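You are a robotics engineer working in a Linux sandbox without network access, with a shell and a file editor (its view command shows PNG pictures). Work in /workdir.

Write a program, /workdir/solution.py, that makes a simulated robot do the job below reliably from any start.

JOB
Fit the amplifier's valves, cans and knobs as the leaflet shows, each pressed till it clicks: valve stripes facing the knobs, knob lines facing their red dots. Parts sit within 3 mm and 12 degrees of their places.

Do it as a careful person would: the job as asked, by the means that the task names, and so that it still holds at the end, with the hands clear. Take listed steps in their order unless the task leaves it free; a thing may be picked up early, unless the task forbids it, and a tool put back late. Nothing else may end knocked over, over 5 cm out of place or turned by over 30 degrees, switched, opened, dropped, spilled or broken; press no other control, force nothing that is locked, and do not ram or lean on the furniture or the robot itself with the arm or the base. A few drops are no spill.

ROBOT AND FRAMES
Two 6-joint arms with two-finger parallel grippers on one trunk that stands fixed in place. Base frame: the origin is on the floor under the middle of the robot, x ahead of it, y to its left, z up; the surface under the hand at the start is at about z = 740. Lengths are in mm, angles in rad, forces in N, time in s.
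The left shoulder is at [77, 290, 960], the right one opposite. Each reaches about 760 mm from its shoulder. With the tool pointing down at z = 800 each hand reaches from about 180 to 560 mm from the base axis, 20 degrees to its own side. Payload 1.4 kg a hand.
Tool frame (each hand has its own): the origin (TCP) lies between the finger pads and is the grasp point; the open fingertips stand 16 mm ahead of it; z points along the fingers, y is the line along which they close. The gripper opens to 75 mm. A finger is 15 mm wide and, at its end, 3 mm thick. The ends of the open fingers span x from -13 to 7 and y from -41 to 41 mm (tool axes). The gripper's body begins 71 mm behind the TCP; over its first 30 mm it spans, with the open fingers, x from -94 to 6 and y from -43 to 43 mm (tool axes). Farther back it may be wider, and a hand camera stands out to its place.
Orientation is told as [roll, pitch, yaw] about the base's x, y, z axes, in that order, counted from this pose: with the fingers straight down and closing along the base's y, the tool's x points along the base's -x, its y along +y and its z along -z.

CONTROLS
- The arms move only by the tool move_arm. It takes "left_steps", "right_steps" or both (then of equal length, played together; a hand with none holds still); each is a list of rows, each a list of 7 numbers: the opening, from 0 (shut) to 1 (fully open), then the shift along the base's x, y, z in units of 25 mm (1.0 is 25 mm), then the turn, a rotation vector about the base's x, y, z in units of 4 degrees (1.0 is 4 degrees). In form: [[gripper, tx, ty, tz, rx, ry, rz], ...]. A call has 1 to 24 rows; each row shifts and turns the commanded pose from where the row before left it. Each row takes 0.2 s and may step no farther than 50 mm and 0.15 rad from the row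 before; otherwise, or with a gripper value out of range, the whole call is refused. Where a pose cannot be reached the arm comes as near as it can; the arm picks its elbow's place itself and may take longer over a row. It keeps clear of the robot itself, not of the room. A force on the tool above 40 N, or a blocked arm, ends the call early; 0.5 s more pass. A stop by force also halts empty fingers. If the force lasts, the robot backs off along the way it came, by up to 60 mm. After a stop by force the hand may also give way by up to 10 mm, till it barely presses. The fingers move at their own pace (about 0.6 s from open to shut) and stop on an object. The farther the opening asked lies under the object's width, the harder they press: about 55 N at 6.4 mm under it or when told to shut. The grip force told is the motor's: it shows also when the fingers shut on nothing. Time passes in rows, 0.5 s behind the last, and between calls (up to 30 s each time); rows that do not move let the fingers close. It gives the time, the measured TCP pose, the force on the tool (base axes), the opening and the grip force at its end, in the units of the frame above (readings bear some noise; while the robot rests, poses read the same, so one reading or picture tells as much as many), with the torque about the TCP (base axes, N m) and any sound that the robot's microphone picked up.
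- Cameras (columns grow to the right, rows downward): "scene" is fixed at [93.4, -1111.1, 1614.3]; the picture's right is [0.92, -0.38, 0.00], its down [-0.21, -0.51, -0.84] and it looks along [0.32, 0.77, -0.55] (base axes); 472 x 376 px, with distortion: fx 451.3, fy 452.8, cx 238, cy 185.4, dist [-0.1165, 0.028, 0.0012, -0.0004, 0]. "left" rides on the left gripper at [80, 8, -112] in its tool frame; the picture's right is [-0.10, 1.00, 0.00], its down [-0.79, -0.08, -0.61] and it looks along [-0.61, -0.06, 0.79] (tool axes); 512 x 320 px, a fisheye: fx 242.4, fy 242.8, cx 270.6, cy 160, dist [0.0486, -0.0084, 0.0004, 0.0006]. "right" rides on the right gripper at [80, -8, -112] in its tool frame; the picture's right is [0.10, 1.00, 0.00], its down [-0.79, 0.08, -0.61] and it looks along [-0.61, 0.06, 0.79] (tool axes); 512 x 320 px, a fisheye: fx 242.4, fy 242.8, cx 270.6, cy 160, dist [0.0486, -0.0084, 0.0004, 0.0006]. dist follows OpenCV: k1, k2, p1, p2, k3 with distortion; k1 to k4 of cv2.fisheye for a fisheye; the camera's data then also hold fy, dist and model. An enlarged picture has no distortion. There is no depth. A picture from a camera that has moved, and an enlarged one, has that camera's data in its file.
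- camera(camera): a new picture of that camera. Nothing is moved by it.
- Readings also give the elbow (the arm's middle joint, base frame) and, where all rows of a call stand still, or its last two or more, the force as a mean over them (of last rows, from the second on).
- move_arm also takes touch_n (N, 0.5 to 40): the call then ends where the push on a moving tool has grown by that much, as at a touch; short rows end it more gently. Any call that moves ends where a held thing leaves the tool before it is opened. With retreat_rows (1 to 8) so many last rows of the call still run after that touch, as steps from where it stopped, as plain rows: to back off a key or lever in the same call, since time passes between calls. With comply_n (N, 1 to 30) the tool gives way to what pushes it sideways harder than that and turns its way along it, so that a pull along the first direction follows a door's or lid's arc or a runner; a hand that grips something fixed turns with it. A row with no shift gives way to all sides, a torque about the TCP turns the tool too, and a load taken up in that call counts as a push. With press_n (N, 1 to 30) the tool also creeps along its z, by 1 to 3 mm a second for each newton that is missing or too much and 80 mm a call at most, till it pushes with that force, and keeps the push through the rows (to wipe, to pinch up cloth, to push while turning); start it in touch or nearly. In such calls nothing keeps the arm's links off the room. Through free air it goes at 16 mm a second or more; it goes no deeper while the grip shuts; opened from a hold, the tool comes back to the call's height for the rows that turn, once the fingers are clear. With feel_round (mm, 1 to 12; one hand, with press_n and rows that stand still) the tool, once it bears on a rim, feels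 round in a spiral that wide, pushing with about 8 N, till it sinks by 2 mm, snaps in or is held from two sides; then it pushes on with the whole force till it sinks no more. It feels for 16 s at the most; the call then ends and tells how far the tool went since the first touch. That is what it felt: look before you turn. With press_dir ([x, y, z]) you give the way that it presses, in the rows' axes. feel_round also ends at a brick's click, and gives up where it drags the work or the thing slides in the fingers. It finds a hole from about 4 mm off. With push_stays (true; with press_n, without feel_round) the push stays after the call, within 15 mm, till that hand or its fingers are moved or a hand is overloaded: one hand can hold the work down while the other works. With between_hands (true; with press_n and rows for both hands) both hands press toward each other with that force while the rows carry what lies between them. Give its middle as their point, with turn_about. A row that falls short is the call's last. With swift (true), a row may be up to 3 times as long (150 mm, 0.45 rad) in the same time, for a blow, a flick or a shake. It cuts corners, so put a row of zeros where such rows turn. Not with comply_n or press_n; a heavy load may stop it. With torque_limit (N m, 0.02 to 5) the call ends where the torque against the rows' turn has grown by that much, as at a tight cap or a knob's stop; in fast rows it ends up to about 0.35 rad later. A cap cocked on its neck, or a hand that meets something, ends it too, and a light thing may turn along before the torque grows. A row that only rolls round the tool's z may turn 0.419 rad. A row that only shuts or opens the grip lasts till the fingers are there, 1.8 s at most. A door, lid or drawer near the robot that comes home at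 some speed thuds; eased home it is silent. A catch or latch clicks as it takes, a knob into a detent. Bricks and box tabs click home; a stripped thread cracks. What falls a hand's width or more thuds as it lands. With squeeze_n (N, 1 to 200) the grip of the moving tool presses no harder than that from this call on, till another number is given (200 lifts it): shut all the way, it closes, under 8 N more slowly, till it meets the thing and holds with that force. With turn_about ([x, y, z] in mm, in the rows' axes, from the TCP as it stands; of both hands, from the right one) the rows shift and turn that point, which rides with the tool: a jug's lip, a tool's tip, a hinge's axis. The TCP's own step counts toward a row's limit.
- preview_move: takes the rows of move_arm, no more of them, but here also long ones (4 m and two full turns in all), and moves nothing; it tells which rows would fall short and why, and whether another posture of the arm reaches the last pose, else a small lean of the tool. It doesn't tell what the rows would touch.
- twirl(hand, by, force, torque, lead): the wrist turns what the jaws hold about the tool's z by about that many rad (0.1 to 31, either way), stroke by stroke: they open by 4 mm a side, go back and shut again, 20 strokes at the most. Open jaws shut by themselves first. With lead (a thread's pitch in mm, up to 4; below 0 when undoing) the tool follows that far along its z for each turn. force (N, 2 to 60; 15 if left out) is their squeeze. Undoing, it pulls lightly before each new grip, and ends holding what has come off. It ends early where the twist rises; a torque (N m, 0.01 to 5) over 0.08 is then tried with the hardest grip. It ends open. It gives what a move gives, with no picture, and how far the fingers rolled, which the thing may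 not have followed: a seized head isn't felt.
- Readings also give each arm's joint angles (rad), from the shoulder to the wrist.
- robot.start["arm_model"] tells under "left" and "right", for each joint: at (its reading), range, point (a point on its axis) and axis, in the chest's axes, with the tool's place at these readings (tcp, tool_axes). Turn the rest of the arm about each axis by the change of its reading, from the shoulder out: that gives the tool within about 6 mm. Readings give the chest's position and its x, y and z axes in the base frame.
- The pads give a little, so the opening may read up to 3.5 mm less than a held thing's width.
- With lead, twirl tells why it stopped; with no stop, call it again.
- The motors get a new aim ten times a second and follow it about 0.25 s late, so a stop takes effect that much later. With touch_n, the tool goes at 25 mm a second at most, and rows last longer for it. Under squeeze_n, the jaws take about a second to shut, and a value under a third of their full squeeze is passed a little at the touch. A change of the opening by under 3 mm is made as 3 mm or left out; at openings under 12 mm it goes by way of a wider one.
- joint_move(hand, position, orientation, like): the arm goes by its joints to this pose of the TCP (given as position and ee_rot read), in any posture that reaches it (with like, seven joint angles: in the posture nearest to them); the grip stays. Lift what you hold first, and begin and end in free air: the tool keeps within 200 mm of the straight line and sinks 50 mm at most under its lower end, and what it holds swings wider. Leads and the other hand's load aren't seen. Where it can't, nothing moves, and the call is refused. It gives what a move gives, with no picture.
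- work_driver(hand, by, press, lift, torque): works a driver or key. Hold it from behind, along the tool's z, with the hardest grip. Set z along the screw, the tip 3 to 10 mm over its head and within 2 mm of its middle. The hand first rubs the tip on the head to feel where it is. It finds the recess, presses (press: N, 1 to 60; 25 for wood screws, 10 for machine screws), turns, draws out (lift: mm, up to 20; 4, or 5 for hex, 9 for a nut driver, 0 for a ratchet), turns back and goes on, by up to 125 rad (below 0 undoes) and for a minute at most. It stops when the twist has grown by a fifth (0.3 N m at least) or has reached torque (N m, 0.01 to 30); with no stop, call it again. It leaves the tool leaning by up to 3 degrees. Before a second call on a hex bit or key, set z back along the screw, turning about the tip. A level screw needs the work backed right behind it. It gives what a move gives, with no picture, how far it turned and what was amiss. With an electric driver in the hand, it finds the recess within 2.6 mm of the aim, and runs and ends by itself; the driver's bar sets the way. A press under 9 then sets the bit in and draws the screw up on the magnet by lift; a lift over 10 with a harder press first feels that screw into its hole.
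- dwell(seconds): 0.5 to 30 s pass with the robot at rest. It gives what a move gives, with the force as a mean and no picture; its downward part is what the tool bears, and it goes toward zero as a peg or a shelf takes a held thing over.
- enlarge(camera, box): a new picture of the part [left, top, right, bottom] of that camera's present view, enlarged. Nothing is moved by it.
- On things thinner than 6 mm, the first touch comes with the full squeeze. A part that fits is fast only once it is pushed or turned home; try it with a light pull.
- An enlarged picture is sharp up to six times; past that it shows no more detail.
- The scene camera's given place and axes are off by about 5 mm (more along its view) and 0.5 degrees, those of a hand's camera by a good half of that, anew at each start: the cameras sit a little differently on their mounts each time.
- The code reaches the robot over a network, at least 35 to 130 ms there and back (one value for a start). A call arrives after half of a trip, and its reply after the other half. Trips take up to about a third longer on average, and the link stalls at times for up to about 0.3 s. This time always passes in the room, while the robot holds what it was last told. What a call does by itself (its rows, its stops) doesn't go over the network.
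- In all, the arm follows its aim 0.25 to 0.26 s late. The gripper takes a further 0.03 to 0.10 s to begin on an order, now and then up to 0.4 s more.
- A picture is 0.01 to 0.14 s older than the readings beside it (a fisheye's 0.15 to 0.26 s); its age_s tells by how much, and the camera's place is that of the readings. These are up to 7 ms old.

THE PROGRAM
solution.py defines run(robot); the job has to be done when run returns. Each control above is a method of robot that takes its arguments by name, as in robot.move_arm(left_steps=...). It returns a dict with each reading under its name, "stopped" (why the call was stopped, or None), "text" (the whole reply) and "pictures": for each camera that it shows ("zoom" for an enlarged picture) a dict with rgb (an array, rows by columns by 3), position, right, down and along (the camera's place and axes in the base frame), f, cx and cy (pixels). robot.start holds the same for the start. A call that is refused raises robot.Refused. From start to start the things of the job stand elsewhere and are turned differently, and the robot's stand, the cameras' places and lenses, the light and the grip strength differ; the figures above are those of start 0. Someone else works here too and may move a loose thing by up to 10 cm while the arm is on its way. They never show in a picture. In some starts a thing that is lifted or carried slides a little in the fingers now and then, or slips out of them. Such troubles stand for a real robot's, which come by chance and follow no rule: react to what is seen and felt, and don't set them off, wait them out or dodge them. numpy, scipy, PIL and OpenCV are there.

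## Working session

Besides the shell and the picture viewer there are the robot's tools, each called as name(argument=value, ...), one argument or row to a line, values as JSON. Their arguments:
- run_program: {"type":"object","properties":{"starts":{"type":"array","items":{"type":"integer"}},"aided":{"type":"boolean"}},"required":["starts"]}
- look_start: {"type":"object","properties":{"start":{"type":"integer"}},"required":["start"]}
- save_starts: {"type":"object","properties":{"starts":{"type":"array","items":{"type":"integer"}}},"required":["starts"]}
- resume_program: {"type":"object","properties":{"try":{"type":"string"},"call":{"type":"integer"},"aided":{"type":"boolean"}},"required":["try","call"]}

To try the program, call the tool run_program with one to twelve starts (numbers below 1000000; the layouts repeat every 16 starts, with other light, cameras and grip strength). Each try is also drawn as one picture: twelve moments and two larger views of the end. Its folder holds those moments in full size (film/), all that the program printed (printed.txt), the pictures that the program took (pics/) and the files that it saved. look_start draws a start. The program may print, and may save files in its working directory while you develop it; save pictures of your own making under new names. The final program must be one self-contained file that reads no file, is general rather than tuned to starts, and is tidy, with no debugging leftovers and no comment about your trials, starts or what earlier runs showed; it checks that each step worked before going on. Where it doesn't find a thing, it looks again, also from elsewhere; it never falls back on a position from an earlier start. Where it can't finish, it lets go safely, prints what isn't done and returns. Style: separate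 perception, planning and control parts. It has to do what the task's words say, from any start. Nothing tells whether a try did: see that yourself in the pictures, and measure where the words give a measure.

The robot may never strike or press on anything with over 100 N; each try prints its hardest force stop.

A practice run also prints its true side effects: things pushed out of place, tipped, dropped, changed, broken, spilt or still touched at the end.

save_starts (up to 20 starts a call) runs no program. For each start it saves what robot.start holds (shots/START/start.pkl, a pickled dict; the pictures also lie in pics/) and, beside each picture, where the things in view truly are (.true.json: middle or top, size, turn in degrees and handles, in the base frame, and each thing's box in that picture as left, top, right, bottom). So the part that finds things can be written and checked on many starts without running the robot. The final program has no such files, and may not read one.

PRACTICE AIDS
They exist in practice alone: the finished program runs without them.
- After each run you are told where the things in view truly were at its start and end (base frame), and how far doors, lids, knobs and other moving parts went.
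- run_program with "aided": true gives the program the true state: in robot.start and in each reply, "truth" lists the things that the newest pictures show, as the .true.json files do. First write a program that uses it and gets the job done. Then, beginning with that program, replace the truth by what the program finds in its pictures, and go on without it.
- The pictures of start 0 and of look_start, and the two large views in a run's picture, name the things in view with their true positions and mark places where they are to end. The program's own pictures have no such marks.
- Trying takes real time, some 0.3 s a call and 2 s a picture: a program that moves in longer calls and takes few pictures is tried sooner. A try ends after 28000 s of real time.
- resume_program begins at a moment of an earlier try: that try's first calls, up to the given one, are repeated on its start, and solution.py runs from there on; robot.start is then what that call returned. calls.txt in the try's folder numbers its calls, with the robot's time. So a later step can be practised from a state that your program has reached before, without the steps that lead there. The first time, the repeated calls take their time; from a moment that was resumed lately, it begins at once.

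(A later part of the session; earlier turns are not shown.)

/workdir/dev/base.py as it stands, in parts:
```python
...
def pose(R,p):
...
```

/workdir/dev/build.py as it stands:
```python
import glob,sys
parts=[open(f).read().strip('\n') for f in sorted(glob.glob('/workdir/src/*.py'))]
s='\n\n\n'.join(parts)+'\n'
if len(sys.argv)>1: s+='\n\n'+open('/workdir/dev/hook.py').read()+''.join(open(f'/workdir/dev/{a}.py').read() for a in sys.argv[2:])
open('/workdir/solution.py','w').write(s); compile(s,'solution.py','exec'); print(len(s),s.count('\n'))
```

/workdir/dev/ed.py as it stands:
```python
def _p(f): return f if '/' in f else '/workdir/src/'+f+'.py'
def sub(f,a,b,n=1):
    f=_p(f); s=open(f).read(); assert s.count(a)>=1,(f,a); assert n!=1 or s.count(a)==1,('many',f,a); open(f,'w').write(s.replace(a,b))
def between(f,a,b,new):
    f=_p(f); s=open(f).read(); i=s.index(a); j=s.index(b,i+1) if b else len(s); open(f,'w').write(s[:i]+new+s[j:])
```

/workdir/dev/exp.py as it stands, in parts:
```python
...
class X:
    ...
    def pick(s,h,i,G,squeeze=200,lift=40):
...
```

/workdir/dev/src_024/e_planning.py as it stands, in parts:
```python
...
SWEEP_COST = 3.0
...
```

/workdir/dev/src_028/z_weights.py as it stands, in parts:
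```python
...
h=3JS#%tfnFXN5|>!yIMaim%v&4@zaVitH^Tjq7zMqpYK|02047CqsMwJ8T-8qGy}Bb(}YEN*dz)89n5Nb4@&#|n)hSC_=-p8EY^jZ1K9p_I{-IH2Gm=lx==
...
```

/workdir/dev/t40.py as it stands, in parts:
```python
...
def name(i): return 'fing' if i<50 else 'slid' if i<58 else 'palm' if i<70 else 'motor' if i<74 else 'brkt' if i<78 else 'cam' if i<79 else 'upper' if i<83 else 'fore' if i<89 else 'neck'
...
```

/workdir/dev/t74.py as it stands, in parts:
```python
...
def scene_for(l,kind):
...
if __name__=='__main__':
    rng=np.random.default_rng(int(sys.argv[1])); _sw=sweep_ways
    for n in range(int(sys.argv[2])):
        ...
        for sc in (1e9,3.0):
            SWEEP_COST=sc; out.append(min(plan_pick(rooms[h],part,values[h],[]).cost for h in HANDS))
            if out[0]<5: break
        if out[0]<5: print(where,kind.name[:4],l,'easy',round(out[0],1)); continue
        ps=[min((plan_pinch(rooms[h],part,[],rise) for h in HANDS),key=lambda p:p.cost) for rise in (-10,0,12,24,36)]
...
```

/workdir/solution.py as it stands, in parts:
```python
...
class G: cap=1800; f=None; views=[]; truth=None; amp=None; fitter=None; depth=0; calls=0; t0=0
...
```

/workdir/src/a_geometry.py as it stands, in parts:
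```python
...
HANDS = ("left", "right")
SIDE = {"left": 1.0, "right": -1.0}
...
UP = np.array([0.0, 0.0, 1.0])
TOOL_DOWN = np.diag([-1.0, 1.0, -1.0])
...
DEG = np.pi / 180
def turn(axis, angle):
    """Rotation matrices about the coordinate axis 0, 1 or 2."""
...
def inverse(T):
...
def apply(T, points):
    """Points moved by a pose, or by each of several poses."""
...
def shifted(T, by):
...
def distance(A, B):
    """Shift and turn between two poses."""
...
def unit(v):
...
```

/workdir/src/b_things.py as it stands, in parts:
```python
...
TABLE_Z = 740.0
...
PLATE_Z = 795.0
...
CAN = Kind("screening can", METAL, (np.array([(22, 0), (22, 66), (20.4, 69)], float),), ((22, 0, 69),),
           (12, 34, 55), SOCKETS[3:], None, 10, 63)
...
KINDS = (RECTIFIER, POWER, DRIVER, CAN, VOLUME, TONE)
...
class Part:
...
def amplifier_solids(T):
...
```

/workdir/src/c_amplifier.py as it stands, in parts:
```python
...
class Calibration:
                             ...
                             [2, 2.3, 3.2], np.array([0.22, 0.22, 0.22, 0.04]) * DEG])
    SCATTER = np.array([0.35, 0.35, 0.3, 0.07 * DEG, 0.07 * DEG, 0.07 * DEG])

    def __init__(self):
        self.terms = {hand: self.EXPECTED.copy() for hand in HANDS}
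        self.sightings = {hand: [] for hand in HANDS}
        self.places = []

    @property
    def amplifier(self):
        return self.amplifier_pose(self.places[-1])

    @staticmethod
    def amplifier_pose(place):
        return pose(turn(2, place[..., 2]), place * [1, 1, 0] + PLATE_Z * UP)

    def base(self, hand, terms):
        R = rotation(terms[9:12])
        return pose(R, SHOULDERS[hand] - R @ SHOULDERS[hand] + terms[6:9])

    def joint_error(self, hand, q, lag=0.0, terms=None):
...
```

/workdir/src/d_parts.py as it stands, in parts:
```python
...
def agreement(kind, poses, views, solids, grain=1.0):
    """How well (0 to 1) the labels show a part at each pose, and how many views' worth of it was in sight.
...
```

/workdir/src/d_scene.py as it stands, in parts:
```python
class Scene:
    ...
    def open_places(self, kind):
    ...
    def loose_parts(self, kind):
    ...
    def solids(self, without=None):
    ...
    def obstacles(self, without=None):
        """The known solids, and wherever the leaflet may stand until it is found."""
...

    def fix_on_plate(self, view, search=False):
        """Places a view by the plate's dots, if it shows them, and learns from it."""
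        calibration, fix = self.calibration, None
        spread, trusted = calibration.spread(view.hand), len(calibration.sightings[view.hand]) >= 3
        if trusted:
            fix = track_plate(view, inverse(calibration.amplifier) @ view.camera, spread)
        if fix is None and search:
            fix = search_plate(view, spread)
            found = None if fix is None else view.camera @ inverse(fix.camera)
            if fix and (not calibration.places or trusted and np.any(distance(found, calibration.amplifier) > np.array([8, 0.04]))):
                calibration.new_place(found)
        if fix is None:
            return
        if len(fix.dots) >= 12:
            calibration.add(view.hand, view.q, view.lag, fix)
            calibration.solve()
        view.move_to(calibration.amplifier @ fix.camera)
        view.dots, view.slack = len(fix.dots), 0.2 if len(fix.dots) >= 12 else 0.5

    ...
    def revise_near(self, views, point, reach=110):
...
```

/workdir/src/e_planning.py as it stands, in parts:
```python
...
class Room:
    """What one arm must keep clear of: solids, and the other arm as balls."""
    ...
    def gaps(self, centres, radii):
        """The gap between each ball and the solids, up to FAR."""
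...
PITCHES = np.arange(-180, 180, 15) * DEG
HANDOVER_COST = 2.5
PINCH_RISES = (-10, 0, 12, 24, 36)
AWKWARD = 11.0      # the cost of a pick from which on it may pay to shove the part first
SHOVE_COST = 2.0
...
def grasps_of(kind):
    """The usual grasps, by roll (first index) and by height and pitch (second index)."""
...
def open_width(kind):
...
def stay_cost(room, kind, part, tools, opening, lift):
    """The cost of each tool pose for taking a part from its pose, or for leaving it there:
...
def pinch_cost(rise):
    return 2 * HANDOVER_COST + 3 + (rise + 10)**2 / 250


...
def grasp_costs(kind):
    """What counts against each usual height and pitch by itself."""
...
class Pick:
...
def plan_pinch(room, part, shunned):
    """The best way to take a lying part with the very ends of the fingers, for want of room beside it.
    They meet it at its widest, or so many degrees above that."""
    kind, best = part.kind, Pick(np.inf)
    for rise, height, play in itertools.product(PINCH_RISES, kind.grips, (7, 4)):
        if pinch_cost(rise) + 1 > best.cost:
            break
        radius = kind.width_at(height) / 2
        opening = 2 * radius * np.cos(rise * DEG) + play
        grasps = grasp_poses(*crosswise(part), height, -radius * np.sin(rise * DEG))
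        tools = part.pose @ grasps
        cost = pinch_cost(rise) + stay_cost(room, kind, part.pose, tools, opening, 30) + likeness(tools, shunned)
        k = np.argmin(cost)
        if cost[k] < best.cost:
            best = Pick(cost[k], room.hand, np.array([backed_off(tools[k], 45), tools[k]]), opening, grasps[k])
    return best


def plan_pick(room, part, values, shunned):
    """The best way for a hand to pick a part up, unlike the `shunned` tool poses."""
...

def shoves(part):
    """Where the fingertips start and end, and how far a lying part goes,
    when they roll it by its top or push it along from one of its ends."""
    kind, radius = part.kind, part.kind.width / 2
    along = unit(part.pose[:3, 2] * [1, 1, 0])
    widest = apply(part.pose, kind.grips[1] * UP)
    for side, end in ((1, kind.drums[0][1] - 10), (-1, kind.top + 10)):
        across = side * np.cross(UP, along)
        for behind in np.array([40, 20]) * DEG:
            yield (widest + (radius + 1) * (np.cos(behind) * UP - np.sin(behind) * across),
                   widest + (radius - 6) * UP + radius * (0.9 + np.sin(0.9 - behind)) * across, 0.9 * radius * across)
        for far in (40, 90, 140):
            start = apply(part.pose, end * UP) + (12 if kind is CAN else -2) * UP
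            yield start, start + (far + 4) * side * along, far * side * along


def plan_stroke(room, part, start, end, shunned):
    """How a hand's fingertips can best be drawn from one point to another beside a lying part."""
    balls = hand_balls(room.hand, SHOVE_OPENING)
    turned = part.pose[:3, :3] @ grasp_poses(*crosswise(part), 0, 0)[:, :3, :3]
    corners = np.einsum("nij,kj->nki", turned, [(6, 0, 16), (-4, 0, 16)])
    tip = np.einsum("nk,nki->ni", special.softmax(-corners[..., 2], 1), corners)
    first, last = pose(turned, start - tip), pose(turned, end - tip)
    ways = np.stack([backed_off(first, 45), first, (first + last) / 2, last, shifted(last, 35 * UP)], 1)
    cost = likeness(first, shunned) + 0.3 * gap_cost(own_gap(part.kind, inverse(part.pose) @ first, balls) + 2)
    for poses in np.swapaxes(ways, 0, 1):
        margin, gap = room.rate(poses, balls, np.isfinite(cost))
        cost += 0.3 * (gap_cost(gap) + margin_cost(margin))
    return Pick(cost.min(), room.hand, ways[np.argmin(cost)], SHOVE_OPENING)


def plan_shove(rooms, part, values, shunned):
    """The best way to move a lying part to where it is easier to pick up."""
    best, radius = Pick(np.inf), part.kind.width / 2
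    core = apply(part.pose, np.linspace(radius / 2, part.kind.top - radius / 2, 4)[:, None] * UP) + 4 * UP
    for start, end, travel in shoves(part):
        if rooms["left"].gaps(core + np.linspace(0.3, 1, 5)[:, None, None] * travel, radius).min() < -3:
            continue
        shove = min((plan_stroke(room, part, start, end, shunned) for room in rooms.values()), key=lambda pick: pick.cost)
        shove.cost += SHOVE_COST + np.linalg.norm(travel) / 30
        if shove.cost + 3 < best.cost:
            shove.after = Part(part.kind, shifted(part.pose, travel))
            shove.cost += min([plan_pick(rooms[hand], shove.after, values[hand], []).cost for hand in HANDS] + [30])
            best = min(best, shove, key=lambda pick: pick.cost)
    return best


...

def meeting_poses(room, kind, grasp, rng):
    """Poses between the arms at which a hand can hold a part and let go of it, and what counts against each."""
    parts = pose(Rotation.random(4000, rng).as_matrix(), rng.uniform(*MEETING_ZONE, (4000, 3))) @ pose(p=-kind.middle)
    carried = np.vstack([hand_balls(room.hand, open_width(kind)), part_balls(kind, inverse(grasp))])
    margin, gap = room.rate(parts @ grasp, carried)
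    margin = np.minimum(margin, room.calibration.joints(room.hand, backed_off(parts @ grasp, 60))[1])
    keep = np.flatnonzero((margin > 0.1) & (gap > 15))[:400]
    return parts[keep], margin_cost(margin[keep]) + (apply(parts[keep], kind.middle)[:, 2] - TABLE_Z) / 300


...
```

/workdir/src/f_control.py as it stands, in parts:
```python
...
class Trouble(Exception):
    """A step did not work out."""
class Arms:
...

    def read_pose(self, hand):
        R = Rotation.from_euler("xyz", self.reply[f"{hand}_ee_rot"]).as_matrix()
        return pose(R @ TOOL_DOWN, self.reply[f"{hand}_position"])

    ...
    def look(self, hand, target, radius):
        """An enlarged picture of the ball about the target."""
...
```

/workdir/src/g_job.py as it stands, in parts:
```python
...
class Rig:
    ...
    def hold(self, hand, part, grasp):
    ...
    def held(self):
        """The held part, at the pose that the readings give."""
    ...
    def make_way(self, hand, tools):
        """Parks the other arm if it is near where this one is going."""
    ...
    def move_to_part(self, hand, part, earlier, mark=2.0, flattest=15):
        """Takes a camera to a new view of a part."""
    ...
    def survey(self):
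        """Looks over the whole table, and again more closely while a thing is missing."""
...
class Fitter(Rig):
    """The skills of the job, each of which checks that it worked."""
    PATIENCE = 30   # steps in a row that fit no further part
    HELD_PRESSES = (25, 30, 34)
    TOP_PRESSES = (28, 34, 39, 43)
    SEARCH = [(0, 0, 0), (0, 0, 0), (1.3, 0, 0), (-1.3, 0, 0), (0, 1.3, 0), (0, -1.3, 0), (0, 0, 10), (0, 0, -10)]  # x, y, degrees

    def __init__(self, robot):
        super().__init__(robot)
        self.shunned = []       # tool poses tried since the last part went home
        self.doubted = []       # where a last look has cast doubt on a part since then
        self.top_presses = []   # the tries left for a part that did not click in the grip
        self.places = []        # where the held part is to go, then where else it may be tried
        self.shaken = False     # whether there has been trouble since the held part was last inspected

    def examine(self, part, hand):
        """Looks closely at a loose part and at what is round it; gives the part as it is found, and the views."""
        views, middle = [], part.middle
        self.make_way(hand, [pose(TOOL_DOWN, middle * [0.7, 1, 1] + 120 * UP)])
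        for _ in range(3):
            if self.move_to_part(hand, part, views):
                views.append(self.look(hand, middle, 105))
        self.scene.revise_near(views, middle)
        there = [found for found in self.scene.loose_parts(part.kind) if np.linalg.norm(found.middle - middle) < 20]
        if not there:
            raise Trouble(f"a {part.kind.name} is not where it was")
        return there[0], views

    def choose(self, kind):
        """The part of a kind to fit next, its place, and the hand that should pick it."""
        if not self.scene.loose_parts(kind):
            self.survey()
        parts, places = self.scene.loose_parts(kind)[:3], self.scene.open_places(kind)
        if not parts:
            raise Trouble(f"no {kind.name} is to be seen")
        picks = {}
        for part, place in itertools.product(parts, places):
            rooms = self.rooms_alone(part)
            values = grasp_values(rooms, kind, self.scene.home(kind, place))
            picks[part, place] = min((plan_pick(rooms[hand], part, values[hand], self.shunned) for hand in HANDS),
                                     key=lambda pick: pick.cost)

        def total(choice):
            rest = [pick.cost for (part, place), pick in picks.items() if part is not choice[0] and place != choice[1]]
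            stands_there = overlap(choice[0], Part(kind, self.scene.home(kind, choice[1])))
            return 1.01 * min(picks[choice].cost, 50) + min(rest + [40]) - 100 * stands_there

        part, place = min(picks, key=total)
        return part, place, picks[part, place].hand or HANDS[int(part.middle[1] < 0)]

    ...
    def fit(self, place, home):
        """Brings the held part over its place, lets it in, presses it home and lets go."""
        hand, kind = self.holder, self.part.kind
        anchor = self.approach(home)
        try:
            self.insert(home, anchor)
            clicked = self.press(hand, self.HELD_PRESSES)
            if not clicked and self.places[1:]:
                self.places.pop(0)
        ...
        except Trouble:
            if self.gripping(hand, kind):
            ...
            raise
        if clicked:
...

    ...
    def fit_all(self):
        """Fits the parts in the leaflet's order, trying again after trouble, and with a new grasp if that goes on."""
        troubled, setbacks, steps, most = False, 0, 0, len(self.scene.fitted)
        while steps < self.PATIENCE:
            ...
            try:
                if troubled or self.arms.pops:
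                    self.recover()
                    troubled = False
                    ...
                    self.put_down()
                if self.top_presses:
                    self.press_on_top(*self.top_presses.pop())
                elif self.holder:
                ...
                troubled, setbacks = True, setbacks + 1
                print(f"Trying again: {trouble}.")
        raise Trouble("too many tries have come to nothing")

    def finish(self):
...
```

```bash
cd /workdir/dev; python - <<'E'
from ed import *
sub('e_planning',"PINCH_RISES = (-10, 0, 12, 24, 36)\n","")
sub('e_planning',"itertools.product(PINCH_RISES, kind.grips, (7, 4))","itertools.product((-10, 0, 12), kind.grips, (7, 4))")
sub('e_planning',"They meet it at its widest, or so many degrees above that.","They meet it about at its widest, as it would slip out from much higher up.")
sub('e_planning',"(rise + 10)**2 / 250","(rise + 10)**2 / 180")
between('e_planning','def shoves(part):','def plan_stroke','''def shoves(part):
    """Where the fingertips start and end, and how far a lying part goes,
    when they roll it by its top or push it along from one of its ends."""
    kind, radius = part.kind, part.kind.width / 2
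    along = unit(part.pose[:3, 2] * [1, 1, 0])
    widest = apply(part.pose, kind.grips[1] * UP)
    for side, end in ((1, kind.drums[0][1] - 10), (-1, kind.top + 10)):
        across = side * np.cross(UP, along)
        for behind in np.array([45, 25]) * DEG:
            travel = radius * (behind + 0.1) * across
            yield (widest + (radius + 1) * (np.cos(behind) * UP - np.sin(behind) * across),
                   widest + (radius - 6) * UP + travel + 2 * across, travel)
        for far in (40, 90, 140):
            start = apply(part.pose, end * UP) + (12 if kind is CAN else -2) * UP
            yield start, start + (far + 4) * side * along, far * side * along


''')
between('e_planning','def plan_shove(','def meeting_poses','''def off_centre(room, points):
    """How far out points are on the part of the table round the amplifier where things may lie; 1 at its rim."""
    return np.max(np.abs(points[..., :2] - (510, room.calibration.amplifier[1, 3])) / (230, 500), -1)


def plan_shove(rooms, part, values, shunned):
    """The best way to move a lying part to where it is easier to pick up. A can that is rolled tends to roll on."""
    best, room, radius = Pick(np.inf), rooms["left"], part.kind.width / 2
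    core = apply(part.pose, np.linspace(radius / 2, part.kind.top - radius / 2, 4)[:, None] * UP) + 4 * UP
    for start, end, travel in shoves(part):
        far = np.linalg.norm(travel)
        if room.gaps(core + np.linspace(0.3, 1, 5)[:, None, None] * travel, radius).min() < -3 \\
                or off_centre(room, part.middle + travel) > max(1, off_centre(room, part.middle)):
            continue
        shove = min((plan_stroke(rooms[hand], part, start, end, shunned) for hand in HANDS), key=lambda pick: pick.cost)
        shove.cost += SHOVE_COST + far / 30 + 6 * (part.kind is CAN and far < 30)
        if shove.cost + 3 < best.cost:
            shove.after = Part(part.kind, shifted(part.pose, travel))
            shove.cost += min([plan_pick(rooms[hand], shove.after, values[hand], []).cost for hand in HANDS] + [30])
            best = min(best, shove, key=lambda pick: pick.cost)
    return best


def plan_rest(room, kind, grasp, rng, count=12000):
    """The tool pose that sets a held part down on a free piece of the table, well inside its edges; or None.
    If the hand cannot lay it flat, it may be let go on an edge."""
    lean = rng.choice((0, 0, 0, -8, 8, -15, 15, -22, 22, -30, 30, -45, 45), count) * DEG
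    tilt = lean + rng.choice((90,) if kind.is_valve else (0, 90, 180), count) * DEG
    R = turn(2, rng.uniform(0, 7, count)) @ turn(1, tilt) @ turn(2, rng.uniform(0, 7, count))
    depth = np.max([radius * np.abs(np.sin(tilt)) - (z - kind.top / 2) * np.cos(tilt)
                    for radius, *ends in kind.drums for z in ends], 0)
    y = room.calibration.amplifier[1, 3] + SIDE[room.hand] * rng.uniform(100, 440, count)
    middles = np.stack([rng.uniform(330, 620, count), y, TABLE_Z + depth + 1], 1)
    parts = pose(R, middles) @ pose(p=-kind.middle)
    core = apply(parts, np.linspace(0, kind.top, 3)[:, None] * UP)
    space = np.min([solid.distance(core) for solid in room.solids[1:]], (0, 2)) - kind.width / 2
    cost = 40 / np.maximum(space, 1) + 1 - R[:, 2, 2] + 8 * np.abs(lean) + 3 * off_centre(room, middles)**2
    some = np.flatnonzero(space > 22)
    cost = cost[some] + stay_cost(room, kind, parts[some], parts[some] @ grasp, open_width(kind), 30)
    return parts[some[np.argmin(cost)]] @ grasp if np.isfinite(cost).any() else None


''')
between('g_job','    def examine(self','    def choose(self','''    def examine(self, part, hand):
        """Looks closely at a loose part and at what is round it; gives the part as it is found, and the views."""
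        views, middle = [], part.middle
        self.make_way(hand, [pose(TOOL_DOWN, middle * [0.7, 1, 1] + 120 * UP)])
        for _ in range(3):
            if self.move_to_part(hand, part, views):
                views.append(self.look(hand, middle, 105))
        self.scene.revise_near(views, middle)
        for found in self.scene.loose_parts(part.kind):
            if np.linalg.norm(found.middle - middle) < 20:
                if agreement(found.kind, found.pose[None], views, self.scene.solids(found))[1] > 0.3:
                    return found, views
                self.scene.loose.remove(found)
        raise Trouble(f"a {part.kind.name} is not where it was")

''')
sub('g_job','''        if not self.scene.loose_parts(kind):
            self.survey()
''','''        if len(self.scene.loose_parts(kind)) < len(self.scene.open_places(kind)):
            self.survey()
''')
sub('g_job','''            hand, kind = self.holder, self.part.kind
            fallen = self.held().middle * [1, 1, 0] + 765 * UP
            self.scene.loose.append(Part(kind, pose(p=fallen - kind.middle)))
            self.hold(None, None, None)
''','''            hand, kind = self.holder, self.part.kind
            self.fallen = self.scene.guess_below(self.held()), hand
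            self.hold(None, None, None)
''')
sub('d_scene','''    def fix_on_plate(self''','''    def guess_below(self, part):
        """Takes a part that has fallen to be straight below, until it is found."""
        x, y, _ = part.middle
        on_plate = amplifier_solids(self.calibration.amplifier)[0].distance(np.array([x, y, PLATE_Z])) <= 0
        middle = np.array([x, y, (PLATE_Z if on_plate else TABLE_Z) + 25])
        self.loose.append(Part(part.kind, pose(p=middle - part.kind.middle)))
        return self.loose[-1]

    def fix_on_plate(self''')
sub('g_job','''        self.shaken = False     #''','''        self.fallen = None      # a part that has to be looked for, and the hand that lost it
        self.shaken = False     #''')
sub('g_job','''                if self.top_presses:
                    self.press_on_top''','''                if self.fallen:
                    (part, hand), self.fallen = self.fallen, None
                    self.examine(part, hand)
                elif self.top_presses:
                    self.press_on_top''')
between('g_job','        troubled, setbacks, steps, most','            try:\n                if troubled','''        troubled, setbacks, most = False, 0, -1
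        while True:
            if len(self.scene.fitted) > most:
                most, steps, since = len(self.scene.fitted), 0, self.arms.time
            steps += 1
            if steps > self.MOST_STEPS or self.arms.time > since + self.MOST_SECONDS:
                raise Trouble("too many tries have come to nothing")
''')
sub('g_job','''                print(f"Trying again: {trouble}.")
        raise Trouble("too many tries have come to nothing")
''','''                print(f"Trying again: {trouble}.")
''')
sub('g_job',"    PATIENCE = 30   # steps in a row that fit no further part\n","    MOST_STEPS, MOST_SECONDS = 40, 1600     # that may go by without another part fitted\n")
sub('f_control','''    def read_pose(self''','''    @property
    def time(self):
        return self.reply["time"]

    def read_pose(self''')
E
grep -n "^def agreement" -A22 ../src/d_parts.py; cat > t77.py <<'E'
"""rest plans"""
from t74 import *
rng=np.random.default_rng(0); bad=0
for n in range(40):
    kind=KINDS[rng.integers(6)]; l=rng.integers(16); S=scene_for(l,kind); h=HANDS[rng.integers(2)]; G=grasps_of(kind); ok=np.flatnonzero(grasp_costs(kind)<1); j=rng.choice(ok); g=G[rng.integers(24),j]
    t=time.time(); T=plan_rest(Room(S.calibration,h,S.obstacles()),kind,g,rng)
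    if T is None: print(kind.name[:4],l,h,'NONE pitch',PITCHES[j%24]/DEG); continue
    p=Part(kind,T@inverse(g)); print(kind.name[:4],l,h[0],(p.middle-[0,L[l]['amp'][1,3],0]).round(),'tilt',round(np.degrees(np.arccos(np.clip(p.pose[2,2],-1,1)))),'pitch',round(PITCHES[j%24]/DEG),f"{time.time()-t:.1f}s",end=' | ' if n%2==0 else '\n')
E
export OMP_NUM_THREADS=1 OPENBLAS_NUM_THREADS=1; python t77.py
```

```text
218:def agreement(kind, poses, views, solids, grain=1.0):
219-    """How well (0 to 1) the labels show a part at each pose, and how many views' worth of it was in sight.
220-    What is hidden is judged on a lattice of `grain` mm."""
221-    surface = surface_of(kind)
222-    glass, top, bottom = surface[:, 6:].T
223-    points = apply(poses, surface[:, :3])
224-    normals = surface[:, 3:6] @ np.swapaxes(poses[:, :3, :3], 1, 2)
225-    cells = np.rint((points - points.mean((0, 1))) / grain).reshape(-1, 3)
226-    _, first, cell = np.unique(cells @ [1, 1e3, 1e6], return_index=True, return_inverse=True)
227-    probes = points.mean((0, 1)) + grain * cells[first]
228-    total, sight = np.zeros(len(poses)), np.zeros(len(poses))
229-    for view in views:
230-        seen = in_sight(view, probes, solids)
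231-        if not seen.any():
232-            continue
233-        pixels = view.project(points)
234-        weight = np.maximum(np.sum(unit(view.camera[:3, 3] - points) * normals, -1), 0)
235-        weight *= view.inside(pixels) * seen[cell].reshape(weight.shape) / (weight.sum(1, keepdims=True) + 1e-6)
236-        chance = view.chance(kind.label, pixels)
237-        if kind.is_valve:
238-            chance = chance * (1 - 0.8 * glass) + view.chance(GLASS, pixels) * (0.6 + 0.4 * glass)
239-        else:
240-            chance *= 1 - 0.4 * np.abs(view.chance(TOP, pixels) - top) - 0.4 * np.abs(view.chance(BOTTOM, pixels) - bottom)
tone 10 r [ 352. -190.  754.] tilt 90 pitch 105 0.1s | powe 4 r [ 348. -398.  756.] tilt 90 pitch -135 0.1s
volu 1 l [355. 237. 758.] tilt 90 pitch 90 0.1s | tone 8 l [389. 165. 754.] tilt 90 pitch -90 0.1s
rect 14 l [364. 370. 760.] tilt 90 pitch -120 0.1s | scre 13 l [591. 133. 776.] tilt 180 pitch 135 0.2s
powe 10 r [ 548. -384.  756.] tilt 90 pitch -105 0.1s | tone 14 r [ 331. -240.  754.] tilt 90 pitch 45 0.1s
tone 8 l [464. 157. 750.] tilt 180 pitch 135 0.2s | rect 4 r [ 552. -435.  760.] tilt 90 pitch 45 0.1s
driv 14 r [ 382. -238.  768.] tilt 120 pitch 165 0.1s | powe 12 r [ 346. -202.  771.] tilt 112 pitch -180 0.1s
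volu 2 l [602. 405. 758.] tilt 90 pitch 45 0.1s | tone 9 l [358. 199. 754.] tilt 90 pitch 90 0.1s
volu 4 r [ 500. -153.  758.] tilt 90 pitch 45 0.1s | scre 10 r [ 354. -360.  763.] tilt 90 pitch 120 0.2s
driv 7 r [ 384. -409.  759.] tilt 98 pitch 135 0.1s | tone 5 r [ 497. -179.  754.] tilt 90 pitch -135 0.1s
powe 15 l [354. 308. 756.] tilt 90 pitch 45 0.1s | volu 5 r [ 439. -156.  750.] tilt 180 pitch 165 0.2s
scre 9 l [557. 135. 776.] tilt 0 pitch 15 0.2s | scre 9 r [ 394. -147.  776.] tilt 180 pitch 135 0.1s
powe 14 r [ 336. -367.  762.] tilt 82 pitch 30 0.1s | powe 15 l [393. 198. 772.] tilt 68 pitch -30 0.1s
rect 1 r [ 340. -116.  760.] tilt 90 pitch 90 0.1s | rect 12 l [348. 336. 760.] tilt 90 pitch 90 0.2s
volu 9 l [353. 187. 758.] tilt 90 pitch 45 0.1s | tone 15 r [ 378. -321.  754.] tilt 90 pitch -120 0.1s
rect 14 r [ 332. -115.  760.] tilt 90 pitch 45 0.1s | driv 2 r [ 450. -403.  756.] tilt 90 pitch 120 0.1s
volu 10 r [ 355. -137.  758.] tilt 90 pitch -120 0.1s | volu 3 r [ 391. -216.  758.] tilt 90 pitch 75 0.1s
tone 11 r [ 406. -160.  753.] tilt 15 pitch -60 0.1s | tone 2 l [340. 373. 750.] tilt 0 pitch -15 0.2s
rect 2 r [ 399. -429.  760.] tilt 90 pitch -75 0.1s | driv 2 r [ 391. -162.  760.] tilt 82 pitch 45 0.1s
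scre 14 l [351. 343. 776.] tilt 0 pitch -45 0.2s | tone 2 r [ 492. -155.  750.] tilt 0 pitch 0 0.2s
rect 0 l [345. 369. 760.] tilt 90 pitch -90 0.1s | tone 5 r [ 357. -180.  754.] tilt 90 pitch -75 0.1s
```

```bash
cd /workdir/dev; export OMP_NUM_THREADS=1 OPENBLAS_NUM_THREADS=1; python - <<'E'
from ed import *
sub('./t74.py',"""            SWEEP_COST=sc; out.append(min(plan_pick(rooms[h],part,values[h],[]).cost for h in HANDS))
            if out[0]<5: break
""","""            pass
        c=min(plan_pick(rooms[h],part,values[h],[]).cost for h in HANDS)
        if c<AWKWARD: print('easy'); continue
        sh=plan_shove(rooms,part,values,[]); print(where,kind.name[:4],l,part.middle.round(),f"pick {c:.1f} shove {sh.cost:.1f}",sh.after and (sh.after.middle-part.middle).round(),flush=True); continue
""")
sub('./t74.py',"; _sw=sweep_ways","")
E
(timeout 400 python t74.py 0 90 > t74.log & timeout 400 python t74.py 1 90 > t74b.log; wait); cat t74.log t74b.log | grep -c easy; cat t74.log t74b.log | grep -v easy | sort; cd ..; python dev/build.py log edges compare; python dev/lint.py | grep undef; cat dev/label6.py | head -30 | cut -c1-220
```

```text
109
amp driv 1 [642. -36. 755.] pick inf shove inf None
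amp driv 10 [382. -79. 755.] pick 12.2 shove 7.7 [-3. -7.  0.]
amp driv 10 [559.  98. 755.] pick 17.1 shove 10.1 [3. 7. 0.]
amp driv 10 [579.  89. 755.] pick 16.4 shove 10.5 [ 6. 12.  0.]
amp driv 12 [355.  98. 755.] pick 13.9 shove 5.6 [ 2. 40.  0.]
amp driv 13 [261.  12. 755.] pick inf shove 10.7 [ 36. 135.   0.]
amp driv 15 [316.  85. 755.] pick 17.2 shove 5.5 [-5. 40.  0.]
amp driv 15 [523. -69. 755.] pick inf shove 18.4 [ 1. -8.  0.]
amp driv 4 [437. 156. 755.] pick 14.0 shove 9.9 [1. 8. 0.]
amp driv 5 [377. -91. 755.] pick 12.2 shove 6.6 [-40.   5.   0.]
amp driv 9 [ 470. -148.  755.] pick 12.2 shove 7.8 [-2. -8.  0.]
amp driv 9 [304. -67. 755.] pick 17.3 shove 4.8 [ -9. -39.   0.]
amp driv 9 [334.  62. 755.] pick 14.3 shove 5.9 [ 9. 39.  0.]
amp driv 9 [546.  73. 755.] pick 13.5 shove 9.8 [ 3. 13.  0.]
amp powe 0 [278. -87. 755.] pick inf shove 8.8 [ 10. 140.   0.]
amp powe 1 [409. -40. 755.] pick 12.8 shove 8.3 [-8. -0.  0.]
amp powe 1 [410. -59. 755.] pick 12.8 shove 8.3 [-8. -0.  0.]
amp powe 1 [637.  67. 755.] pick inf shove inf None
amp powe 11 [645. 124. 755.] pick inf shove inf None
amp powe 12 [637. 139. 755.] pick 15.4 shove 12.0 [ 1. 14.  0.]
amp powe 14 [642. 161. 755.] pick inf shove inf None
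amp powe 2 [607. -34. 755.] pick inf shove inf None
amp powe 5 [ 608. -119.  755.] pick 13.8 shove 8.1 [40. -5.  0.]
amp powe 8 [442. 152. 755.] pick 13.6 shove 8.6 [-0.  8.  0.]
amp rect 0 [ 272. -120.  760.] pick 14.9 shove 9.2 [ 10. 140.   0.]
amp rect 0 [433.  42. 760.] pick 15.0 shove 8.5 [-140.   10.    0.]
amp rect 10 [ 431. -105.  760.] pick 11.8 shove 6.9 [ -4. -10.   0.]
amp rect 12 [693.  74. 760.] pick inf shove inf None
amp rect 13 [585. -90. 760.] pick inf shove 28.2 [10. -3.  0.]
amp rect 14 [646.  37. 760.] pick inf shove inf None
amp rect 14 [646. 142. 760.] pick inf shove inf None
amp rect 15 [403. -88. 760.] pick 12.5 shove 6.9 [  1. -10.   0.]
amp rect 15 [559. -69. 760.] pick 15.8 shove 18.5 [-40.  -5.   0.]
amp rect 3 [513. -90. 760.] pick 12.1 shove inf None
amp rect 4 [282. 121. 760.] pick 15.7 shove 4.4 [ 3. 40.  0.]
amp rect 4 [546. -90. 760.] pick 15.6 shove 7.1 [40. -3.  0.]
amp rect 6 [583.  85. 760.] pick 19.8 shove inf None
amp scre 0 [579.  34. 762.] pick 12.2 shove 7.1 [40. -3.  0.]
amp scre 1 [467. 182. 762.] pick 21.6 shove 5.4 [-40.  -2.   0.]
amp scre 13 [260.  33. 762.] pick inf shove 7.6 [ 36. 135.   0.]
amp scre 14 [648.  21. 762.] pick inf shove inf None
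amp scre 15 [668.  24. 762.] pick inf shove inf None
amp scre 2 [ 514. -126.  762.] pick 11.0 shove 6.1 [90. -5.  0.]
amp scre 2 [ 564. -129.  762.] pick 11.1 shove 4.4 [40. -2.  0.]
amp scre 2 [266.  -5. 762.] pick inf shove 7.7 [  7. 140.   0.]
amp scre 2 [566. 118. 762.] pick 13.1 shove 6.2 [40. -2.  0.]
amp scre 3 [333. 186. 762.] pick 12.3 shove 4.0 [-2. 40.  0.]
amp scre 3 [339.  79. 762.] pick 13.3 shove 7.5 [ -7. 140.   0.]
amp scre 3 [343.  -6. 762.] pick 13.2 shove 5.7 [  5. -90.   0.]
amp scre 5 [318.  -4. 762.] pick 16.3 shove 5.8 [-11. -89.   0.]
amp scre 5 [320.   5. 762.] pick 16.7 shove 7.4 [ 17. 139.   0.]
amp scre 6 [ 646. -124.  762.] pick inf shove inf None
amp scre 7 [268. 122. 762.] pick inf shove 7.7 [   7. -140.    0.]
amp scre 8 [478. 160. 762.] pick 11.0 shove 9.3 [140.   2.   0.]
amp scre 9 [327.  65. 762.] pick 13.3 shove 4.2 [ 9. 39.  0.]
amp scre 9 [492.  93. 762.] pick 11.1 shove 8.0 [-136.   31.    0.]
board driv 14 [641. 367. 755.] pick inf shove 10.0 [14.  0.  0.]
board driv 4 [ 638. -225.  755.] pick inf shove 8.2 [  0. -90.   0.]
board powe 7 [492. 271. 755.] pick 12.4 shove 5.1 [ -0. -14.   0.]
board rect 11 [582. 135. 760.] pick 22.4 shove inf None
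board rect 12 [670. 294. 760.] pick inf shove 8.9 [17.  4.  0.]
board scre 0 [647. 160. 762.] pick 20.0 shove 7.8 [  0. -40.   0.]
312816 4259
undefined top self
from labelkit import *
BAD={('031_start86',i) for i in range(99,114)}|{('031_start78',i) for i in range(141,204)}
def zc(kind): return np.array([0,0,ZC[kind.name[:4]]])
def rolled(T,ref): return along_axis(T[:3,2],T[:3,3],ref[:3,0])
def find_mark(kind,items):
    P=np.array([mark_profile(kind,T,v,sol) for T,v,sol in items]+[np.full(360,np.nan)]); n=np.sum(~np.isnan(P),0); m=np.nansum(np.clip(P,-.1,.5),0)/(n+1.); a=np.argmax(ndimage.gaussian_filter1d(m,2,mode='wrap')); return 
def prepare(p):
    D=pickle.load(open(p,'rb')); cal=Calibration(); cal.terms,cal.places=D['cal']; amp=cal.amplifier
    A=min(AMPS.values(),key=lambda A:np.linalg.norm(A-D['amp'])); W=amp@inverse(A); L=min(LAY.values(),key=lambda L:np.linalg.norm(L['amp']-D['amp'])); V=[]
    for i,d in enumerate(D['views']):
        if d['amp'] is None or not d['truth']: continue
        v=mk(d,False); v.i=i; v.width=d['width']; old=v.camera; v.move_to(amp@inverse(d['amp'])@old if v.on_plate else cal.camera(v)); v.M=v.camera@inverse(old); v.slack=.3 if v.on_plate else 1.5
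        own=np.linalg.norm(apply(inverse(v.camera),v.balls[0][:70])-apply(inverse(cal.mount(v.hand)),hand_balls(v.hand,v.width)[:70,:3]),axis=1).max()
        v.things=[(KN[t['name']],apply(W,np.array(t['centre'],float)),t['tilt'],t['yaw']*DEG+np.arctan2(W[1,0],W[0,0])) for t in d['truth'] if t['name'] in KN]; v.held=None; v.parts=[]; v.blank=[]
        if d['held']:
            h,n,g,tool,pid,ok=d['held']; kind=KN[n]; tool=v.camera@inverse(cal.mount(h)) if h==v.hand else v.M@tool if not v.on_plate else amp@inverse(d['amp'])@tool; c=apply(tool@inverse(g),zc(kind))
            ts=[t for t in v.things if t[0] is kind and np.linalg.norm(t[1]-c)<30]
            if ts: t=min(ts,key=lambda t:np.linalg.norm(t[1]-c)); v.things=[u for u in v.things if u is not t]; v.held=(h,kind,g,tool,pid,t)
        V.append(v)
    return D,cal,amp,W,L,V
def do(p,keep=.5,out=True):
    D,cal,amp,W,L,V=prepare(p); boards=[W@b for b in L['boards']]; leaf=W@L['leaf']; base=amplifier_solids(amp)+[board_solid(b) for b in boards]; rng=np.random.default_rng(0); inst=[]; log=[]
    for v in V:
        for kind,c,tilt,yaw in v.things:
            o=next((o for o in inst if o['kind'] is kind and np.linalg.norm(o['c']-c)<2 and abs(o['tilt']-tilt)<3 and abs(wrapped(o['yaw']-yaw))<.1),None)
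            if o is None: o=dict(kind=kind,c=c,tilt=tilt,yaw=yaw,views=[]); inst.append(o)
            o['views'].append(v)
    for o in inst:
        kind,c=o['kind'],o['c']; homes=[seat(kind,pl,amp) for pl in kind.places]; T=[T for T in homes if np.linalg.norm(apply(T,zc(kind))-c)<2.5]; o['home']=bool(T); o['mark']=0. if T or kind is CAN or o['tilt']>177 else
        if not T and o['tilt']<3: T=[pose(turn(2,o['yaw']+(kind.facing or 0)),c-zc(kind))]; o['mark']=0.
```

```bash
cd /workdir/dev; nohup sh -c 'nice -n 15 python label6.py "/workdir/runs/032_*/data.pkl" > label032.log 2>&1; nice -n 15 python net.py net8.pkl 14000 0.006 net7.pkl > net8.log 2>&1' > /dev/null 2>&1 &
sleep 2
```

```text
(no output)
```

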